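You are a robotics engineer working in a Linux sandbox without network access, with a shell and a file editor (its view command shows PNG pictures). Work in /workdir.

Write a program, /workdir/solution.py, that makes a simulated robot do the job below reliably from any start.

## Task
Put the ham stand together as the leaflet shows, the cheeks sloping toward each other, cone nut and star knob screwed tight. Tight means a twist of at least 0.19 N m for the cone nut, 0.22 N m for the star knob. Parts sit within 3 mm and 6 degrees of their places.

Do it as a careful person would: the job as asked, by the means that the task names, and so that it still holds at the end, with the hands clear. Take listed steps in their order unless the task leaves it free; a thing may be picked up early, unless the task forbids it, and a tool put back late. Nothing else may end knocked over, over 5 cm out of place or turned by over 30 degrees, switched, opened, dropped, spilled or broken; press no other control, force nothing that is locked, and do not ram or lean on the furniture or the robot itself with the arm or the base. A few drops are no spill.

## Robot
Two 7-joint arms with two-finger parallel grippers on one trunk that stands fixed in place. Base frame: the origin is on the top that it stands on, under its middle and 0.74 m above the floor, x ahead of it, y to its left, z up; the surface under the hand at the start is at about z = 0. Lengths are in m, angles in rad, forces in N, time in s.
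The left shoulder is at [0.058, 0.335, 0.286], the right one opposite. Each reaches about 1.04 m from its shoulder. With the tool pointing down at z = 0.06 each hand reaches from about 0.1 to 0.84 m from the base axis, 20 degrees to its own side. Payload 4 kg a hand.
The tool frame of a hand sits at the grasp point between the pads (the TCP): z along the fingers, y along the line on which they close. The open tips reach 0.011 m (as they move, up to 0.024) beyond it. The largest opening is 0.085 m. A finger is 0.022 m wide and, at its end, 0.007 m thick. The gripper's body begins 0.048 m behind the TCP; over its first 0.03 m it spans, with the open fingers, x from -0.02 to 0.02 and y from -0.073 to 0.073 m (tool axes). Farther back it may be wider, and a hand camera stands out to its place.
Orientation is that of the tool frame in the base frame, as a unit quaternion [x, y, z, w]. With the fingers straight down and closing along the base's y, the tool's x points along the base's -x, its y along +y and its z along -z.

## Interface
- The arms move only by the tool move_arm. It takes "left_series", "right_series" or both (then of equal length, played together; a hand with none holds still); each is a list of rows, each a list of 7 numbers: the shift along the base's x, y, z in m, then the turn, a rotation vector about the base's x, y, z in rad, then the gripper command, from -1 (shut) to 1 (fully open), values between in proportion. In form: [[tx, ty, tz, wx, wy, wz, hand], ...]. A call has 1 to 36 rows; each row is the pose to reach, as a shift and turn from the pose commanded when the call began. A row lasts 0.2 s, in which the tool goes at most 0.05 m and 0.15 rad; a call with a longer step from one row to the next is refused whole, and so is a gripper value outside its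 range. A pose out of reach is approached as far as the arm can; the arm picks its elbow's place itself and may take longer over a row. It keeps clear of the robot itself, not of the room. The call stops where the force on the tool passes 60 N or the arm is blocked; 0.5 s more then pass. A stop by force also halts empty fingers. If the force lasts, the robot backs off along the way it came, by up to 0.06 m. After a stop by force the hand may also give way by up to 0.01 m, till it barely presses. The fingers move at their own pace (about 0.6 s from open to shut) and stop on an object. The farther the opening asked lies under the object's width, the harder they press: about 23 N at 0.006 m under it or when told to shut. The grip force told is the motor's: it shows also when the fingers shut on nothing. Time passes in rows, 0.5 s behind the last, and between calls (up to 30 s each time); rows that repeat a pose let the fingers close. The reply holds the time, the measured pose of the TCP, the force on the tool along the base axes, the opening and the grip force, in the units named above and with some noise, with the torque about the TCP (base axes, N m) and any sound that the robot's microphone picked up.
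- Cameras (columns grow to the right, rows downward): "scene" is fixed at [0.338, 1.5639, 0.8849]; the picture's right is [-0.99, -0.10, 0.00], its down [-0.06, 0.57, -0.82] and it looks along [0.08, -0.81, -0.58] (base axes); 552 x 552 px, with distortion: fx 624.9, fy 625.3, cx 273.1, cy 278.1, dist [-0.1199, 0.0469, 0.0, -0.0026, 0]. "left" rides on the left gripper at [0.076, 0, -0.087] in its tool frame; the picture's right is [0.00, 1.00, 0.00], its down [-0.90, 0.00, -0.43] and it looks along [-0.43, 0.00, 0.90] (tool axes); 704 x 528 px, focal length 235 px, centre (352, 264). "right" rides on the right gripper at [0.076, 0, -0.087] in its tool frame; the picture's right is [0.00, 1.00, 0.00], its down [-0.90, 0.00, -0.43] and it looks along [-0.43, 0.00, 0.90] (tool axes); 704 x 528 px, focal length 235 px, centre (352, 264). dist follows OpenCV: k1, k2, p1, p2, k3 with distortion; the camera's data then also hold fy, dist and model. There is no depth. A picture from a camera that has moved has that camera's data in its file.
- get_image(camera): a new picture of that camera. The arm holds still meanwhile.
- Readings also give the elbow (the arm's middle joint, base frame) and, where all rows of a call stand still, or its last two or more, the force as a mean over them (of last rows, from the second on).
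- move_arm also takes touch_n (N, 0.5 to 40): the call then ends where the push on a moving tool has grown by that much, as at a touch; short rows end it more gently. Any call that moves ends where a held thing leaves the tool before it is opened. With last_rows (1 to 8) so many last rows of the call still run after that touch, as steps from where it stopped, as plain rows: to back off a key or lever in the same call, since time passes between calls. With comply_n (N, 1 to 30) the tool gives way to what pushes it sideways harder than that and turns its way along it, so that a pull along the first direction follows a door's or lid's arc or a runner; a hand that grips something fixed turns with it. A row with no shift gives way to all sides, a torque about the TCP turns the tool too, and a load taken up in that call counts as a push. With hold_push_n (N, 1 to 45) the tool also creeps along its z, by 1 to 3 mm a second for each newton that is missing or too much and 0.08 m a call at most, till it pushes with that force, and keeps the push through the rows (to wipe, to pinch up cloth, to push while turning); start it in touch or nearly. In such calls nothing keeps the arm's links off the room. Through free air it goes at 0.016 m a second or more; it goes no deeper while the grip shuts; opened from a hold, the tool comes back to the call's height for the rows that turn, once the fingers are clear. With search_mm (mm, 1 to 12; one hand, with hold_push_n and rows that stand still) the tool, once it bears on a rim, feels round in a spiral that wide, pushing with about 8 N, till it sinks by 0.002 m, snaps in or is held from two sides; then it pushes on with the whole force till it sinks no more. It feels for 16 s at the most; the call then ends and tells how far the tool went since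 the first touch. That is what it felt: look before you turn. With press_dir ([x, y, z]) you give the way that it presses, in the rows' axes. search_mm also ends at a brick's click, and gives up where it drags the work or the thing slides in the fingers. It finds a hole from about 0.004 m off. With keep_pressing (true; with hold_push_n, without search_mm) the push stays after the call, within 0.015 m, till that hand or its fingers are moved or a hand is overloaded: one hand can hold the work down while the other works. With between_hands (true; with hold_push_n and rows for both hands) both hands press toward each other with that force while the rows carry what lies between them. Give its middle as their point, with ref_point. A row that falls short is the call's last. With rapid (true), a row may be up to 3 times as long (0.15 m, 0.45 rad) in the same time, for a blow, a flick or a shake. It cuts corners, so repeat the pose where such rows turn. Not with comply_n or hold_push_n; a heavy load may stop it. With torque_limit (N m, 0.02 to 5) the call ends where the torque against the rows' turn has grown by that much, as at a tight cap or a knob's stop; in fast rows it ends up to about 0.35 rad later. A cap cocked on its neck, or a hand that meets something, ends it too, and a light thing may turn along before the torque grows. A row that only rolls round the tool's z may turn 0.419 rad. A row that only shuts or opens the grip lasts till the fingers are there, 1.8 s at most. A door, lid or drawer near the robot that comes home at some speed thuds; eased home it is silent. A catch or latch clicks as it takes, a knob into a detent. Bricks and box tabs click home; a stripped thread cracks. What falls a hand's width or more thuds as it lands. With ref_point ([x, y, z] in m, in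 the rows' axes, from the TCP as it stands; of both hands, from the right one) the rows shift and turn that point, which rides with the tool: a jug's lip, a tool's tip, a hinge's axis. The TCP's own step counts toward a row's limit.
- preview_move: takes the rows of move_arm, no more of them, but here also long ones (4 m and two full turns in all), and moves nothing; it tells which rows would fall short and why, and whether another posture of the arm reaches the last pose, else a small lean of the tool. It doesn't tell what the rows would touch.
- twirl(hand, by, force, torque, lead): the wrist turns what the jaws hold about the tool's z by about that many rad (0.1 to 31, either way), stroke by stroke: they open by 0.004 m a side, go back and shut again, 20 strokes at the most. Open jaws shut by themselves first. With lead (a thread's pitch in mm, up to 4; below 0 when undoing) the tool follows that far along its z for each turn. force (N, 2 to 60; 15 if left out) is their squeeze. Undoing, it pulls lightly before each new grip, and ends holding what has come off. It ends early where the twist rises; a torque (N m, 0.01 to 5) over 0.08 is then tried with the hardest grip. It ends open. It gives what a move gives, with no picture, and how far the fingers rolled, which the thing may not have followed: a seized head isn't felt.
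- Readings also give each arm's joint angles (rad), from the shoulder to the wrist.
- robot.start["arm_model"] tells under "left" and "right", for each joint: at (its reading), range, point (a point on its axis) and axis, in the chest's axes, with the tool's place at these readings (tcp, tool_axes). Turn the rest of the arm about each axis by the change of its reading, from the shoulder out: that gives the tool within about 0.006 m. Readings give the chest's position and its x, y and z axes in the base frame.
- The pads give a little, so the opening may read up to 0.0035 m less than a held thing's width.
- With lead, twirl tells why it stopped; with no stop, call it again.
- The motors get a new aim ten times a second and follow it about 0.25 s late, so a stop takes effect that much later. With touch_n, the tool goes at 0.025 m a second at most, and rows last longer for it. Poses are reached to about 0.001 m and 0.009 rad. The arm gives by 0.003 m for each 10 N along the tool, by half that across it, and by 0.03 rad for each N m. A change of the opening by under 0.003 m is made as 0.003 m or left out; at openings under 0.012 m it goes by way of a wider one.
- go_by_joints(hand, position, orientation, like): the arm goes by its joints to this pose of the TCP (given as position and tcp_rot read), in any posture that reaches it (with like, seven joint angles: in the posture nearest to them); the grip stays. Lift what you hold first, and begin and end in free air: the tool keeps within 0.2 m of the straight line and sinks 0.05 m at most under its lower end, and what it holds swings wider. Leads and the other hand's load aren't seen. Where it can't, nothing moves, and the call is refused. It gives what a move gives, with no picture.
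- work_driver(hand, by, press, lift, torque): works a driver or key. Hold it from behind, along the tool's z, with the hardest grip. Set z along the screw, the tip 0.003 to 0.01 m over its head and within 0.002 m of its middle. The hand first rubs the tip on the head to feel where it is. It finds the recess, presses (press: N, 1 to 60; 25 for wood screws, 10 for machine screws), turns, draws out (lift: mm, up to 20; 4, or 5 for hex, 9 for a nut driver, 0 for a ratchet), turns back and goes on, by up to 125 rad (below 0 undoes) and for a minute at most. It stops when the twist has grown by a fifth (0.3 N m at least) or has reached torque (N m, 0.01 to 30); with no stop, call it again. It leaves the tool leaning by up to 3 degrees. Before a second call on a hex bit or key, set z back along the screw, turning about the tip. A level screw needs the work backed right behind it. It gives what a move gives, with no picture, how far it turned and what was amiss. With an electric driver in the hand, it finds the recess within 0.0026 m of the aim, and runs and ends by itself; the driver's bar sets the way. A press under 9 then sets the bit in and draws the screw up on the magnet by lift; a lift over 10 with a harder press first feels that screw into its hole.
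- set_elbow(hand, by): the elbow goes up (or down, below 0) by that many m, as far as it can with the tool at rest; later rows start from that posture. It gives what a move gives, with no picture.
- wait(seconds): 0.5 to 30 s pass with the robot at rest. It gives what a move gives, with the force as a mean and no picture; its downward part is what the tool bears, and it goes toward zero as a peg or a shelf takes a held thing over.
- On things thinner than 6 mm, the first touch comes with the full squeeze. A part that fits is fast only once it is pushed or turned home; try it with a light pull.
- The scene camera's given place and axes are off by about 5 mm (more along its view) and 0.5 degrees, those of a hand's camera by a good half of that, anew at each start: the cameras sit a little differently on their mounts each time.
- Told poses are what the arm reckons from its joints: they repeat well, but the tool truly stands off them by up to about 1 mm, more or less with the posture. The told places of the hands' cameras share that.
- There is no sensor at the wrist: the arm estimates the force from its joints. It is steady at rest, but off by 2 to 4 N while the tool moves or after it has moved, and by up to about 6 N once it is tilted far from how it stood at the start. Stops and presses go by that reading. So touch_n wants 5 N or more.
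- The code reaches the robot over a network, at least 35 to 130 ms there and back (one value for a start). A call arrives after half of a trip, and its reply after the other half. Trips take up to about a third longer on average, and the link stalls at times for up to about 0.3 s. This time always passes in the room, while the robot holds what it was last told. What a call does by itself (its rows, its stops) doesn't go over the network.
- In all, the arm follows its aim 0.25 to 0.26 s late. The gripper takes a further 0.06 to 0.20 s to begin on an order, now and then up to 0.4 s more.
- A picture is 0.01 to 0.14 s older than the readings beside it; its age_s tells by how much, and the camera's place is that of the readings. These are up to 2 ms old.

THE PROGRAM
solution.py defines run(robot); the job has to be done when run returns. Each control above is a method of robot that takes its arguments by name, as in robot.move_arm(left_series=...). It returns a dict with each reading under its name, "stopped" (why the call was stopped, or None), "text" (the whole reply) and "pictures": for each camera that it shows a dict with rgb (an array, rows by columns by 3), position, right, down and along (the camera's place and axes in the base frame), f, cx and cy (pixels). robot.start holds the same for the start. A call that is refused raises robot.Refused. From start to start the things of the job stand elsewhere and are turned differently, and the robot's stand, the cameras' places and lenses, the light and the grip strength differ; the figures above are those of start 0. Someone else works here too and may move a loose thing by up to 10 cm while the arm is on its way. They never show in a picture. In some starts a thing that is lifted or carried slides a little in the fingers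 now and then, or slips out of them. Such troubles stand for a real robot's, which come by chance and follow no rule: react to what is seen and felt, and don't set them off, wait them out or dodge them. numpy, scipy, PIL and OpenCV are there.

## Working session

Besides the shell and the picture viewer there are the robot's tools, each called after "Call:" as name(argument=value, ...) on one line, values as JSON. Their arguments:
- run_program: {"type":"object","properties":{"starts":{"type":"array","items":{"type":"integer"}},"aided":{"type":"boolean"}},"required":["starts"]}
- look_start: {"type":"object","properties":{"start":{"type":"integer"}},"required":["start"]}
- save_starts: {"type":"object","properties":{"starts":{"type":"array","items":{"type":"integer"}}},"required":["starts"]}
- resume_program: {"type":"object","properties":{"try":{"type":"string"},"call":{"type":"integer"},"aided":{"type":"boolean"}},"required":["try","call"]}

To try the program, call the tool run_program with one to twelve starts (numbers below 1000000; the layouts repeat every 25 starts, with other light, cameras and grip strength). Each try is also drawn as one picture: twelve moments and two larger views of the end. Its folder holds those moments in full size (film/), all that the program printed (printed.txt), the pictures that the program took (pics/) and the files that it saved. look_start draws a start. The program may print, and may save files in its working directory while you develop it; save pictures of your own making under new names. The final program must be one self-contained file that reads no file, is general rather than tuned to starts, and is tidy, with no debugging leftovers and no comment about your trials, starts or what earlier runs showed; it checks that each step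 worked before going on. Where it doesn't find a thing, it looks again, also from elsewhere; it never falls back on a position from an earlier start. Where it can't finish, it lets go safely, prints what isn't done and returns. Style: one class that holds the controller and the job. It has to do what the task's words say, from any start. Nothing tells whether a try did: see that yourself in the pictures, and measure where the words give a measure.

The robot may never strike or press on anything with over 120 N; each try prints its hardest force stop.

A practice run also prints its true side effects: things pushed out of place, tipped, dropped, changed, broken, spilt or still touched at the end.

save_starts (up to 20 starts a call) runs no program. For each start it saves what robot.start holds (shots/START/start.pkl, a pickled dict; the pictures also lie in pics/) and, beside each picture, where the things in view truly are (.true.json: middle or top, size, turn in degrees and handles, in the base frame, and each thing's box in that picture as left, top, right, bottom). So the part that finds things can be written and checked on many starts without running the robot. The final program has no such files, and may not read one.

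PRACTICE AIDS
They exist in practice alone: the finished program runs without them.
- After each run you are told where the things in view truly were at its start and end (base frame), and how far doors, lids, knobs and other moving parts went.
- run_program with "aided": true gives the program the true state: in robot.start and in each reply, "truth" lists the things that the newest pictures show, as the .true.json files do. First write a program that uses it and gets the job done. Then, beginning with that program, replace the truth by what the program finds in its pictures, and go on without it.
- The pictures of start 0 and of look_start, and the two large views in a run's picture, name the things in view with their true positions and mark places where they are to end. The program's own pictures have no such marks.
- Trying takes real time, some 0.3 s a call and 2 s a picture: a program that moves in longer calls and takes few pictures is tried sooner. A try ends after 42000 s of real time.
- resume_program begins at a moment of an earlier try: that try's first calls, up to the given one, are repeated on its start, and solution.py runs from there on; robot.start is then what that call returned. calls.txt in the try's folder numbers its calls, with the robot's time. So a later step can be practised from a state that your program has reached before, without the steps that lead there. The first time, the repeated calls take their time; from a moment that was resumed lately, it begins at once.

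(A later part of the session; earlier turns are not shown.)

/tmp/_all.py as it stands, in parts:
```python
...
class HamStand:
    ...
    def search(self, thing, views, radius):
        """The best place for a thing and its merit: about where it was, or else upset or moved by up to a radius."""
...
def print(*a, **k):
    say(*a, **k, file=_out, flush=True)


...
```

```bash
cd /workdir; for d in runs/028*; do echo ${d: -3} $(grep -h "\] twirl" $d/log.txt | python3 -c "
import sys,re
for l in sys.stdin:
    t=re.search(r\"'torque': ([\d.]+)\",l)[1];r=re.search(r'fingers rolled: ([\d.]+)',l);s=re.search(r'at about ([\d.]+)',l)
    print(('N' if \"'lead': 1.0\" in l else 'K')+(r[1][:3] if r else '?')+('R' if 'rose to the' in l else '')+(f'S{s[1]}' if s else '')+('' if t in('0.29','0.5') else '!'),end=' ')"); done; grep -h "\] twirl" runs/028_start195/log.txt | tail -2 | cut -c150-700
```

```text
175 N7.9 N7.9 N7.9 N7.9 N7.4R N4.5R K7.9 K7.9 K7.9 K7.9 K5.6R K0.1R
176 N7.9 N7.9 N7.9 N7.9 N5.3R N2.8R K7.9 K7.9 K7.9 K7.9 K5.8R K0.0R
179 N7.9 N7.9 N7.9 N7.9 N5.6R N2.0R K7.9 K7.9 K7.9 K7.9 K5.6R K0.0R
185 N7.9 N7.9 N7.9 N7.9 N5.7R N0.6R K7.9 K7.9 K7.9 K7.9 K5.8R K0.0R
186 N7.9 N3.9 N4.8 N4.7 N5.1 N4.1 N4.2 N2.0R N0.0R K7.9 K7.9 K7.9 K7.9 K5.8R K0.0R
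188 N7.9 N7.9 N7.9 N7.9 N7.6 N0.0R N0.5R K7.9 K7.9 K7.9 K7.9 K5.8R K0.0R
189 N7.9 N7.9 N7.9 N7.9 N5.7R N6.7 N0.0R K7.9 K7.9 K7.9 K7.9 K5.6R K0.0R
190 N7.9 N7.9 N7.9 N7.9 N5.6R N0.0R K7.9 K7.9 K7.9 K7.9 K5.6R K0.0R
194 N7.9 N7.9 N7.9 N7.9 N6.1R N3.1R K7.9 K7.9 K7.9 K7.9 K5.6R K0.1R
195 N7.9 N7.9 N7.9 N7.9 N5.6R N7.9 K7.9 K7.9 K7.9 K7.9 K5.9R K0.0R
197 N7.9 N7.9 N7.9 N7.9 N6.9R N6.6R K7.9 K7.9 K7.9 K7.9 K5.5R K0.0R
199 N7.9 N7.9 N7.9 N7.9 N5.5R N3.8R K7.9 K7.9 K7.9 K7.9 K5.5R K0.1R
 0.0611 0.1 fingers rolled: 5.934 | strokes: 5 | stopped: the twist at the wrist rose to the torque asked for
0.0611 0.0 fingers rolled: 0.035 | strokes: 2 | stopped: the twist at the wrist rose to the torque asked for
```

```bash
cd /workdir; cat > dev/slips.py <<'E'
import glob,re,collections,sys
C=collections.defaultdict(lambda:[0,0]);S=collections.defaultdict(lambda:[0,0])
for f in sorted(sum((glob.glob(f'/workdir/runs/0{r}*/log.txt') for r in sys.argv[1:]),[])):
    key=None
    for l in open(f):
        if m:=re.match(r'   plan (.*?) (left|right) cost ([\d.]+) direct (\w+) grip (\[.*?\]) z(\[.*?\]) w([\d.]+)',l):
            key=(m[1].split()[-1],round(float(m[7])*1000),round(float(m[6][1:-1].split()[2]),1));C[key][0]+=1;S[f.split('/')[-2]][0]+=1
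        if 'TROUBLE' in l and ('slipped out' in l or 'slid' in l) and key: C[key][1]+=1;S[f.split('/')[-2]][1]+=1
for k in sorted(C): print(k,C[k],end='; ')
print();print({k[-3:]:v[1] for k,v in S.items()})
E
python3 dev/slips.py 24 25 26 28; awk '/===== cone nut/,/===== first/' runs/028_start189/log.txt | grep "plan\|inhand\|TROUBLE\|inspect\|left the\|set_down" | cut -c1-175
```

```text
('arm', 18, 0.0) [1, 0]; ('arm', 19, -0.0) [1, 0]; ('arm', 36, -1.0) [66, 7]; ('arm', 36, -0.9) [2, 0]; ('arm', 67, -1.0) [2, 1]; ('cheek', 17, -0.7) [2, 0]; ('cheek', 32, -1.0) [1, 0]; ('cheek', 32, -0.9) [13, 2]; ('cheek', 32, -0.7) [2, 0]; ('cheek', 52, -1.0) [66, 1]; ('cheek', 52, -0.9) [9, 0]; ('cheek', 52, -0.5) [2, 0]; ('cheek', 52, -0.3) [2, 0]; ('cheek', 52, 0.5) [3, 1]; ('cheek', 54, -0.5) [1, 0]; ('cheek', 57, 0.0) [1, 0]; ('dish', 4, -0.9) [3, 0]; ('dish', 4, -0.8) [37, 5]; ('dish', 4, -0.6) [16, 3]; ('knob', 37, 1.0) [2, 0]; ('knob', 38, -1.0) [22, 1]; ('knob', 38, -0.9) [2, 0]; ('knob', 38, 1.0) [15, 1]; ('knob', 41, -1.0) [15, 1]; ('knob', 41, -0.9) [2, 0]; ('knob', 41, -0.0) [1, 0]; ('knob', 42, -0.9) [1, 1]; ('nut', 26, -1.0) [12, 3]; ('nut', 26, -0.9) [1, 0]; ('nut', 26, -0.7) [35, 2]; ('nut', 26, -0.6) [2, 0]; ('nut', 26, -0.5) [6, 0]; ('nut', 26, -0.3) [4, 0]; ('nut', 26, -0.0) [3, 2]; ('nut', 26, 0.3) [1, 0]; ('nut', 26, 0.5) [2, 0]; ('nut', 26, 0.7) [1, 0]; ('nut', 31, -0.7) [1, 1]; ('nut', 32, 0.8) [4, 1]; ('nut', 36, 0.5) [1, 0]; ('nut', 40, 0.0) [25, 5]; ('post', 36, -1.0) [34, 3]; ('post', 36, -0.9) [9, 0]; ('post', 36, -0.5) [2, 0]; ('post', 36, -0.0) [1, 0]; ('rest', 18, -1.0) [28, 3]; ('rest', 62, -1.0) [18, 0]; ('rest', 62, -0.9) [3, 0]; 
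{'107': 2, '111': 2, '115': 0, '122': 0, '124': 0, '125': 1, '129': 0, '146': 0, '126': 0, '127': 0, '128': 0, '131': 3, '133': 0, '134': 0, '135': 3, '136': 0, '139': 2, '145': 0, '171': 3, '152': 0, '153': 2, '155': 0, '156': 0, '157': 1, '158': 0, '159': 0, '162': 3, '166': 1, '167': 2, '168': 2, '196': 0, '175': 0, '176': 0, '179': 2, '185': 2, '186': 0, '188': 1, '189': 8, '190': 0, '194': 0, '195': 0, '197': 1, '199': 3}
   inspect cone nut False False [-4.5 -443.7 -37.4] 90.0deg
   plan cone nut right cost 6.53 direct False grip [16.3 0.0 21.4] z[-0.87  0.   -0.5 ] w0.0265 lean 30 5.1s
    inhand cone nut merit 0.69 moved [1.0 0.3 -1.5] 0.5deg err [-2.4 1.7 0.2] tilt 90/90 dyaw 0 #47 0.4s
   set_down 195
    inhand cone nut merit 0.67 moved [-2.7 -0.3 1.0] 2.8deg err [-0.6 1.9 -1.1] tilt 3/1 dyaw 0 #48 0.4s
   inspect cone nut False False [-53.3 -402.0 -30.6] 0.0deg
   plan cone nut right cost 0.06 direct True grip [0.0 0.0 30.9] z[ 0.  0. -1.] w0.0265 lean 0 0.1s
    inhand cone nut merit 0.81 moved [-0.5 -0.6 -0.6] 3.5deg err [-1.1 1.3 0.5] tilt 4/0 dyaw 0 #52 0.4s
  [228] move_arm {} [559.8 -701.8 127.3] F [-0.7, -0.8, 2.2] T [0.16, 0.0, 0.02] w 0.0 13.9 stopped in row 3 (right hand): the held thing left the tool; the commanded pose is 
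!! TROUBLE 228 RuntimeError: the cone nut slipped out of the fingers
   inspect cone nut False False [-92.7 -350.3 -38.7] 118.4deg
   inspect cone nut False False [-93.2 -350.7 -38.8] 118.4deg
   plan cone nut right cost 7.52 direct False grip [12.6 0.0 0.4] z[-0.71  0.    0.71] w0.0265 lean 17 3.5s
    inhand cone nut merit 0.96 moved [0.8 0.8 -0.8] 2.5deg err [-0.4 1.8 1.7] tilt 116/117 dyaw 0 #63 0.4s
   set_down 290
    inhand cone nut merit 1.02 moved [-0.7 -0.4 -0.5] 0.6deg err [0.2 2.1 0.5] tilt 89/91 dyaw 0 #64 0.3s
   inspect cone nut False False [8.2 -191.8 -37.1] 90.0deg
   plan cone nut right cost 2.23 direct True grip [12.6 0.0 25.6] z[-0.71  0.   -0.71] w0.0265 lean 45 0.1s
    inhand cone nut merit 0.72 moved [0.1 0.4 0.3] 0.9deg err [0.9 3.3 -1.0] tilt 89/90 dyaw 0 #68 0.4s
    inhand cone nut merit 0.92 moved [-0.5 -0.7 1.0] 0.5deg err [-0.5 1.3 -4.0] tilt 1/1 dyaw 0 #69 0.4s
    inhand cone nut merit 0.88 moved [-0.7 0.1 0.5] 0.1deg err [-0.5 1.0 -4.8] tilt 0/1 dyaw 0 #71 0.4s
   inspect cone nut False False [-10.4 -23.9 -4.1] 83.7deg
   plan cone nut right cost 7.63 direct False grip [19.6 0.0 20.0] z[-1.  0.  0.] w0.04 lean 9 3.6s
    inhand cone nut merit 0.70 moved [1.1 -0.7 -2.3] 0.9deg err [0.1 0.1 1.9] tilt 84/82 dyaw 0 #79 0.4s
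   set_down 360
    inhand cone nut merit 0.95 moved [-0.9 0.3 0.7] 1.1deg err [-1.2 0.4 1.3] tilt 89/88 dyaw 0 #80 0.4s
   inspect cone nut False False [118.9 -155.2 -37.2] 90.0deg
   plan cone nut right cost 2.25 direct True grip [12.6 0.0 25.6] z[-0.71  0.   -0.71] w0.0265 lean 45 0.1s
  [386] move_arm {} [728.2 -451.8 70.5] F [2.1, 1.6, -2.8] T [-0.06, 0.27, -0.35] w 0.0 16.8 stopped in row 9 (right hand): the held thing left the tool; the commanded pose is
!! TROUBLE 386 RuntimeError: the cone nut slipped out of the fingers
   inspect cone nut False False [207.5 -310.2 -37.2] 90.0deg
   inspect cone nut False False [207.5 -310.2 -37.2] 90.0deg
   plan cone nut right cost 6.09 direct False grip [16.3 0.0 21.4] z[-0.87  0.   -0.5 ] w0.0265 lean 30 4.0s
    inhand cone nut merit 0.73 moved [2.1 0.5 0.8] 2.0deg err [-2.7 0.3 0.7] tilt 92/92 dyaw 0 #98 0.4s
   set_down 451
    inhand cone nut merit 0.73 moved [-1.7 -0.3 -1.8] 0.7deg err [0.6 3.2 1.3] tilt 1/0 dyaw 0 #99 0.4s
   inspect cone nut False False [-54.4 -254.7 -30.4] 0.0deg
   plan cone nut right cost 0.06 direct True grip [0.0 0.0 30.9] z[ 0.  0. -1.] w0.0265 lean 0 0.1s
  [481] move_arm {} [560.8 -549.9 75.5] F [-0.8, 0.8, 0.3] T [-0.09, -0.05, -0.24] w 0.0 17.7 stopped in row 8 (right hand): the held thing left the tool; the commanded pose i
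!! TROUBLE 481 RuntimeError: the cone nut slipped out of the fingers
   inspect cone nut False False [-88.5 -275.3 -38.6] 118.4deg
   inspect first cheek False False [340.7 -221.7 -34.9] 167.0deg
   inspect second cheek False False [342.2 -88.2 -8.1] 107.2deg
   inspect cone nut False False [-88.9 -275.0 -38.6] 118.4deg
   plan cone nut right cost 6.91 direct False grip [18.9 0.0 12.0] z[-1.  0. -0.] w0.0265 lean 28 3.8s
    inhand cone nut merit 0.90 moved [0.2 -0.4 -1.1] 1.6deg err [-0.6 0.6 0.6] tilt 117/116 dyaw 0 #118 0.4s
   set_down 564
  [565] move_arm {} [560.2 -542.7 61.4] F [-1.1, 0.0, -0.2] T [-0.1, -0.23, -0.04] w 0.0 16.6 stopped in row 15 (right hand): the held thing left the tool; the commanded pose 
!! TROUBLE 565 RuntimeError: the cone nut slipped out of the fingers
   inspect cone nut False False [1.3 -256.9 -37.4] 90.0deg
   inspect cone nut False False [1.2 -256.8 -37.4] 90.0deg
   plan cone nut right cost 2.58 direct True grip [14.1 0.0 24.0] z[-0.79  0.   -0.62] w0.0265 lean 38 0.1s
    inhand cone nut merit 0.77 moved [-0.9 0.2 0.6] 9.4deg err [-0.7 3.9 0.3] tilt 81/90 dyaw 0 #129 0.3s
    inhand cone nut merit 0.98 moved [3.8 -0.7 -3.8] 9.2deg err [-0.7 0.1 2.3] tilt 9/10 dyaw 0 #130 0.5s
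!! TROUBLE 631 RuntimeError: there is no way to put the cone nut there
    inhand cone nut merit 0.98 moved [-0.3 0.1 -0.1] 0.3deg err [-1.6 0.8 2.3] tilt 9/10 dyaw 0 #132 0.4s
   set_down 633
    inhand cone nut merit 0.90 moved [-3.1 -0.0 5.3] 2.3deg err [0.2 1.3 -3.5] tilt 2/0 dyaw 0 #133 0.4s
   inspect cone nut False False [94.8 -167.1 -30.7] 0.0deg
   plan cone nut right cost 0.06 direct True grip [0.0 0.0 30.9] z[ 0.  0. -1.] w0.0265 lean 0 0.1s
    inhand cone nut merit 0.86 moved [1.3 -0.7 -0.7] 0.9deg err [0.3 1.4 2.0] tilt 1/0 dyaw 0 #139 0.5s
    inhand cone nut merit 0.83 moved [0.1 0.2 -0.7] 0.3deg err [0.5 1.4 2.3] tilt 0/1 dyaw 0 #140 0.4s
    inhand cone nut merit 0.86 moved [-0.1 -0.2 0.6] 0.4deg err [0.5 1.6 2.3] tilt 0/1 dyaw 0 #142 0.5s
   inspect cone nut True False [-0.1 0.2 7.7] 0.4deg
   inspect cone nut True True [0.2 0.1 1.3] 2.5deg
```

```bash
cd /workdir; cat dev/build.sh; diff -r dev/src dev/src_028 && echo same; wc -l dev/src/*.py; ls runs | tail -5
```

```text
#!/bin/bash
# build.sh [extra dev files...] : concatenates the sources (and dev add-ons) into solution.py
cd /workdir; cat dev/src/*.py "$@" > solution.py; python3 -c "import ast;ast.parse(open('/workdir/solution.py').read())" && wc -l solution.py
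same
  118 dev/src/a_geometry.py
  179 dev/src/b_parts.py
  156 dev/src/c_vision.py
  187 dev/src/c_visionb.py
  154 dev/src/d_motion.py
  203 dev/src/e_control.py
  259 dev/src/f_finding.py
  127 dev/src/g_planning.py
  355 dev/src/h_job.py
 1738 total
028_start190
028_start194
028_start195
028_start197
028_start199
```

```bash
cd /workdir; dev/build.sh; cat dev/src/a_geometry.py dev/src/b_parts.py
```

```text
1738 solution.py
import contextlib
import functools
import itertools
import re
from types import SimpleNamespace as Record

import cv2
import numpy as np
from scipy import ndimage
from scipy.spatial import ConvexHull
from scipy.spatial.transform import Rotation, Slerp

X, Y, Z = np.eye(3)
MM = 0.001


# ---------------------------------------------------------------- poses

def pose(position=(0, 0, 0), turn=(0, 0, 0)):
    """A 4 x 4 pose from a position and a rotation vector; both may be stacks."""
    position, turn = np.broadcast_arrays(np.asarray(position, float), np.asarray(turn, float))
    result = np.zeros(position.shape[:-1] + (4, 4))
    axes = Rotation.from_rotvec(turn.reshape(-1, 3).copy()).as_matrix()
    result[..., :3, :3] = axes.reshape(position.shape + (3,))
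    result[..., :3, 3] = position
    result[..., 3, 3] = 1
    return result


def spin(angle, axis=Z):
    return pose(turn=np.multiply.outer(angle, axis))


def inverse(frame):
    return np.linalg.inv(frame)


def carry(frame, points):
    """Points given in a frame (or a stack of frames), in that frame's parent."""
    return points @ np.swapaxes(frame[..., :3, :3], -1, -2) + frame[..., None, :3, 3]


def turn_between(first, second):
    """The rotation vector, in parent axes, that takes one pose's axes to another's."""
    return Rotation.from_matrix(second[..., :3, :3] @ np.swapaxes(first[..., :3, :3], -1, -2)).as_rotvec()


def dot(first, second):
    return np.einsum("...i,...i->...", first, second)


def length(vectors):
    return np.sqrt(dot(vectors, vectors))


def unit(vectors):
    return vectors / np.maximum(length(vectors), 1e-12)[..., None]


def apart(first, second):
    """How far two poses lie apart, in m; a turn counts as the way that it takes a point 0.2 m off."""
    return np.maximum(length(first[..., :3, 3] - second[..., :3, 3]), 0.2 * length(turn_between(first, second)))


def heading(vectors):
    return np.arctan2(vectors[..., 1], vectors[..., 0])


# ---------------------------------------------------------------- shapes (sizes in mm)

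def box(x, y, z):
    """The corners of a box; each side is a width about zero or a (low, high) pair."""
    sides = [side if np.ndim(side) else (-side / 2, side / 2) for side in (x, y, z)]
    return np.array(list(itertools.product(*sides)), float)


def ring(radius, z, count=24, x=0.0):
    angles = np.arange(count) * 2 * np.pi / count
    return np.column_stack([x + radius * np.cos(angles), radius * np.sin(angles), np.full(count, z)])


def lathe(*profile, count=24, x=0.0):
    return np.vstack([ring(radius, z, count, x) for radius, z in profile])


def ball(radius):
    return lathe(*[(radius * np.cos(tilt), radius * np.sin(tilt)) for tilt in (-1.2, -0.4, 0.4, 1.2)], count=8)


def window(x, y, z, wide, deep):
    return np.array([[x + i * wide / 2, y + j * deep / 2, z] for i, j in ((1, 1), (-1, 1), (-1, -1), (1, -1))])


def hulls(solids):
    """Convex solids as their corners and the planes that bound them."""
    return Record(solids=[corners * MM for corners in solids],
                  planes=[np.unique(ConvexHull(corners * MM).equations.round(7), axis=0) for corners in solids])


def shape(solids, marks=()):
    """Convex solids, and closed outlines that run anticlockwise on their faces, with a table of their edges."""
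    edges = []
    for index, corners in enumerate(solids):
        hull = ConvexHull(corners * MM)
        found = {}
        for facet, beside in enumerate(hull.neighbors):
            for corner, other in enumerate(beside):
                normals = hull.equations[[facet, other], :3]
                if normals[0] @ normals[1] < 0.9999:
                    found[tuple(sorted(np.delete(hull.simplices[facet], corner)))] = normals
        for ends, normals in sorted(found.items()):
            edges.append((hull.points[list(ends)], normals, normals[0] @ normals[1] < 0.77, index))
    for outline in marks:
        normal = unit(np.cross(outline[1] - outline[0], outline[2] - outline[1]))
        for ends in zip(outline * MM, np.roll(outline, -1, axis=0) * MM):
            edges.append((ends, (normal, normal), True, 0))
    ends, normals, sharp, owner = map(np.array, zip(*edges))
    return Record(ends=ends, normals=normals, sharp=sharp, owner=owner, **vars(hulls(solids)))


# ---------------------------------------------------------------- the things (sizes in mm)

def fingertip(opening):
    """How far the fingertips reach beyond the TCP: they swing forward as the jaws close."""
    return 0.011 + 0.057 * (np.sqrt(1 - (opening / 0.114 - 0.103) ** 2) - 0.766)


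def grips(point, closing, width, angles, depths, cost=0.0, ahead=-Z, play=18):
    """Grips in a part's frame: the tips pass a point by a depth, coming in at angles about the closing line."""
    found = []
    for angle, depth, side in itertools.product(angles, depths, (1, -1)):
        along = Rotation.from_rotvec(np.radians(angle) * closing).apply(ahead)
        tool = pose(np.array(point) * MM + along * (depth * MM - fingertip(width * MM)))
        tool[:3, :3] = np.column_stack([np.cross(side * closing, along), side * closing, along])
        found.append(Record(tool=tool, held=tool, width=width * MM, opening=(width + play) * MM,
                            cost=cost + abs(angle) / 60 + (depths[0] - depth) / 8))
    return found


def dish_grips():
    """Pinches on the wall of the dish. One that is steeper than the wall lets the dish swing into line as it rises."""
    def pinch(point, lean, depth, play):
        axes = spin(np.radians(lean), Y)[:3, :3]
        return grips(point, axes[:, 0], 3.5, (0,), (depth,), ahead=-axes[:, 2], play=play)

    found = []
    for point, lean, play, overlap, cost in (((40.5, 0, 7.5), 25, 11.5, 11, 0), ((40, 0, 9.3), 38, 9, 9, 0),
                                             ((39.3, 0, 10.5), 50, 7, 7, 0.6)):
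        for grip, held in zip(pinch(point, lean, 0, play), pinch((44.7, 0, 15), 50, overlap, play)):
            found.append(Record(**{**vars(grip), "held": held.tool, "cost": cost}))
    return found


def resting(model, down):
    """The pose of a model that lies on the origin with one of its directions pointing down."""
    frame = pose(turn=Rotation.align_vectors([-Z], [unit(np.array(down, float))])[0].as_rotvec())
    corners = carry(frame, np.vstack(model.solids))
    low, high = corners.min(axis=0), corners.max(axis=0)
    return pose((-(low[0] + high[0]) / 2, -(low[1] + high[1]) / 2, -low[2])) @ frame


def outline_points(model):
    """Points along a model's edges, thinned to about one in 8 mm."""
    points = np.vstack([np.linspace(*ends, int(length(ends[1] - ends[0]) / 0.012) + 2) for ends in model.ends])
    return points[np.unique((points / 0.008).round(), axis=0, return_index=True)[1]]


def kind(name, model, colour, twins=(np.eye(4),), downs=(-Z,), holds=(), hearts=(), tenon=0, bulk=None):
    """A kind of thing. Twins are the poses that it may as well have, downs the sides on which it can lie,
    hearts the points at which it can be taken whichever way it lies."""
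    corners = np.vstack(model.solids)
    middle = (corners.min(axis=0) + corners.max(axis=0)) / 2
    return Record(name=name, model=model, colour=colour, middle=middle, radius=length(corners - middle).max(),
                  twins=np.array(twins), round=len(twins) > 4, smooth=len(twins) > 6, height=corners[:, 2].max(),
                  rests=np.array([resting(model, down) for down in downs]), outline=outline_points(model),
                  grips=holds, hearts=np.reshape(hearts, (-1, 3)) * MM, tenon=tenon * MM, bulk=bulk or model)


def folds(count):
    return spin(np.arange(count) * 2 * np.pi / count)


def middle_of(kind, place):
    return carry(place, kind.middle[None])[0]


def lowest(kind, place):
    return carry(place, kind.outline)[..., 2].min(axis=-1)


def righted(place, up, point):
    """A pose turned about a point by as little as it takes to bring a direction upright."""
    return pose(point, np.cross(up, Z)) @ pose(-point) @ place


def upper_side(kind, place):
    """The direction that would point up if a thing settled on the nearest of its sides."""
    ups = (kind.rests[:, None] @ inverse(kind.twins))[..., 2, :3].reshape(-1, 3)
    return place[:3, :3] @ ups[np.argmax(ups @ place[2, :3])]


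def laid_flat(kind, place):
    """The nearest pose in which a thing lies on the table, or None if it is far from any."""
    up = upper_side(kind, place)
    if up[2] < (0.985 if kind.round else 0.995) or abs(lowest(kind, place)) > 0.006:
        return None
    place = righted(place, up, middle_of(kind, place))
    return pose(-lowest(kind, place) * Z) @ place


def misfit(kind, place, seat):
    """How far a thing's middle is shifted from its seat, by what angle it is turned, and the twin that it lies as."""
    turns = turn_between(np.eye(4), inverse(seat @ kind.twins) @ place)
    best = length(turns).argmin()
    return middle_of(kind, place) - middle_of(kind, seat), length(turns[best] * (1, 1, not kind.round)), kind.twins[best]


def hexagon(radius, z):
    angles = np.radians(np.add.outer(np.arange(6) * 60, (-4, 4))).ravel()
    return np.column_stack([radius * np.cos(angles), radius * np.sin(angles), np.full(12, z)])


def fork():
    """The two bent prongs of the hoof rest, as short straight tubes."""
    bends = np.radians([0, 22.5, 45, 67.5, 90])
    stations = [(27 * np.sin(bend), 57.5 - 27 * np.cos(bend), bend) for bend in bends] + [(27, 78, np.pi / 2)]
    cuts = [carry(pose((0, y, z), (bend - np.pi / 2, 0, 0)), ring(4, 0, 10)) for y, z, bend in stations]
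    return [np.vstack(pair) * (1, side, 1) for side in (1, -1) for pair in zip(cuts, cuts[1:])]


def dish_wall():
    """The sloping wall of the dish, as twelve convex pieces."""
    cut = np.array([(29, 0, 0), (46, 0, 13.7), (43.5, 0, 16.2), (28, 0, 3)])
    cuts = carry(spin(np.arange(13) * np.pi / 6), cut)
    return [np.vstack(pair) for pair in zip(cuts, cuts[1:])]


def prism(wide, profile):
    return np.array([(x, y, z) for x in (-wide / 2, wide / 2) for y, z in profile], float)


FAN = (0, 15, -15, 30, -30, 45, -45)
WIDE_FAN = FAN + (60, -60, 90, -90, 120, -120, 135, -135)

KINDS = {each.name: each for each in (
    kind("board", shape([box(350, 150, (4, 28)), lathe((3, 28), (3, 38.5), (2, 40), count=12, x=-105)],
                        [window(135, 0, 28, 24.5, 24.5), window(-5, 48, 28, 40.6, 12.5),
                         window(-5, -48, 28, 40.6, 12.5)]), "walnut"),
    kind("leaflet", shape([prism(420, [(-96, 0), (-92, 0), (52, 265), (55, 264)])]), "paper",
         bulk=hulls([prism(420, [(-96, 0), (97, 0), (97, 20), (56, 266), (50, 266)])])),
    kind("block", shape([box(190, 80, (0, 26))], [window(-59, 0, 26, 26, 26)]), "blue"),
    kind("holder", shape([box(150, 60, (0, 26))], [window(x, 0, 26, 42, 14) for x in (-40, 40)]), "blue", folds(2)),
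    kind("dish", shape([lathe((29, 0), (46, 13.7), (43.5, 16.2), count=32)], [ring(28, 3, 32), ring(3.2, 3, 12)]),
         "steel", folds(24), holds=dish_grips(), bulk=hulls([lathe((29, 0), (29, 3), count=12)] + dish_wall())),
    kind("nut", shape([lathe((13.2, 0), (13.2, 20), count=16), lathe((11.8, 20), (2.4, 40), count=16)],
                      [ring(3.5, 0, 12)[::-1]]), "brass", folds(24), (-Z, X, (20, 0, 10.8)),
         grips((0, 0, 13), Y, 26.5, (0, 20, 35, 45, 52, 135), (6,), play=14)
         + grips((0, 0, 12), Y, 26.5, (60, 75, 90, 105, 120), (8, 5), play=14)
         + grips((0, 0, 20), Z, 40, (0,), (6, 3), 1.5, -X, 12), [(0, 0, 11)]),
    kind("cheek", shape([prism(52, [(-16, 20), (16, 20), (16, 34), (-7, 78), (-16, 78)]), box(40, (-10, 2), (0.5, 20))]),
         "beech", downs=(-Z, -Y, (0, 44, 23), X, -X),
         holds=grips((0, -4, 45), X, 52, WIDE_FAN, (15, 7)) + grips((0, -8, 50), X, 52, (72,), (7, 3))
         + grips((0, 0, 28), Y, 32, FAN + (60, -60, 90, -90), (5, 0), 2, play=14),
         hearts=[(0, -4, 45), (0, -9, 62)], tenon=20),
    kind("post", shape([box(36, 36, (22, 172)), box(24, 24, (0, 22)), box(18, 18, (172, 189)),
                        lathe((4, 189), (4, 200), count=12)]), "beech", folds(4), (-Z, X),
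         grips((0, 0, 148), Y, 36, WIDE_FAN, (12, 8)) + grips((0, 0, 110), Y, 36, (60, 75, 90, -60, -75, -90), (12,), 0.3),
         [(0, 0, 70), (0, 0, 100), (0, 0, 130), (0, 0, 155)], 22),
    kind("arm", shape([box(106, 36, (0, 18))], [window(x, 0, z, size, size)[::way] for x, size in ((35, 18.6), (-35, 12.6))
                                                for z, way in ((18, 1), (0, -1))]),
         "beech", (np.eye(4), pose(18 * MM * Z, np.pi * X)), (-Z, Y),
         grips((15, 0, 9), Y, 36, FAN, (7, 4, 1.5)) + grips((35, 0, 9), Y, 36, FAN, (7, 4, 1.5), 0.3)
         + grips((-5, 0, 9), Z, 18, FAN, (10,), 1, Y) + grips((-5, 0, 9), Z, 18, FAN, (10,), 1, -Y), [(-25, 0, 9), (0, 0, 9), (25, 0, 9)]),
    kind("knob", shape([lathe((15, 0), (15, 14)), np.vstack([hexagon(21, 14), hexagon(21, 25), hexagon(18, 28)])],
                       [ring(4.3, 0, 12)[::-1]]), "black", folds(6), (-Z, Z, Y, (0, 14, -4)),
         grips((0, 0, 19), Y, 38, (0, 15, 30, 45, 180), (12, 8), play=19)
         + grips((0, 0, 19), X, 42, (0, 15, 30, 45, 60, 90, 120), (12, 8), 0.6, play=15)
         + grips((0, 0, 12), X, 42, (120, 135, 150), (10,), 0.6, play=15), [(0, 0, 19)]),
    kind("hoof", shape([box(18, 22, (16, 28)), box(12, 12, (0, 16))] + fork()), "steel", folds(2), (-Z, (1, 0, 0.1)),
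         grips((0, 0, 22), X, 18, FAN[:3], (4, 1.5)) + grips((0, 0, 66), Y, 62, WIDE_FAN, (18, 9, 2), 2.5),
         [(0, 0, 22), (0, 0, 32)], 16),
)}

# The steps of the leaflet: a part, its kind, what it goes on, its seat there, how far above that seat it has to pass,
# how high it rests where it misses its seat, and for a screwed part its thread.
STEPS = [Record(name=name, kind=KINDS[sort], parent=parent, seat=pose(np.array(at) * MM, turn * Z), travel=travel * MM,
                rim=rim * MM, mouth=rim * MM * Z + 35 * MM * X * (sort == "arm"), thread=thread)
         for name, sort, parent, at, turn, travel, rim, thread in (
    ("steel dish", "dish", "board", (-105, 0, 28), 0, 12, 12, None),
    ("cone nut", "nut", "board", (-105, 0, 31), 0, 9, 9, Record(pitch=1.0, tight=0.19, firm=0.29)),
    ("first cheek", "cheek", "board", (-5, -44, 8), 0, 20, 20, None),
    ("second cheek", "cheek", "board", (-5, 44, 8), np.pi, 20, 20, None),
    ("post", "post", "board", (135, 0, 6), 0, 22, 22, None),
    ("arm", "arm", "post", (-35, 0, 172), 0, 28, 17, None),
    ("star knob", "knob", "arm", (35, 0, 18), 0, 10, 10, Record(pitch=1.25, tight=0.22, firm=0.5)),
    ("hoof rest", "hoof", "arm", (-35, 0, 2), 0, 16, 16, None))]
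POST, KNOB = STEPS[4], STEPS[6]
```

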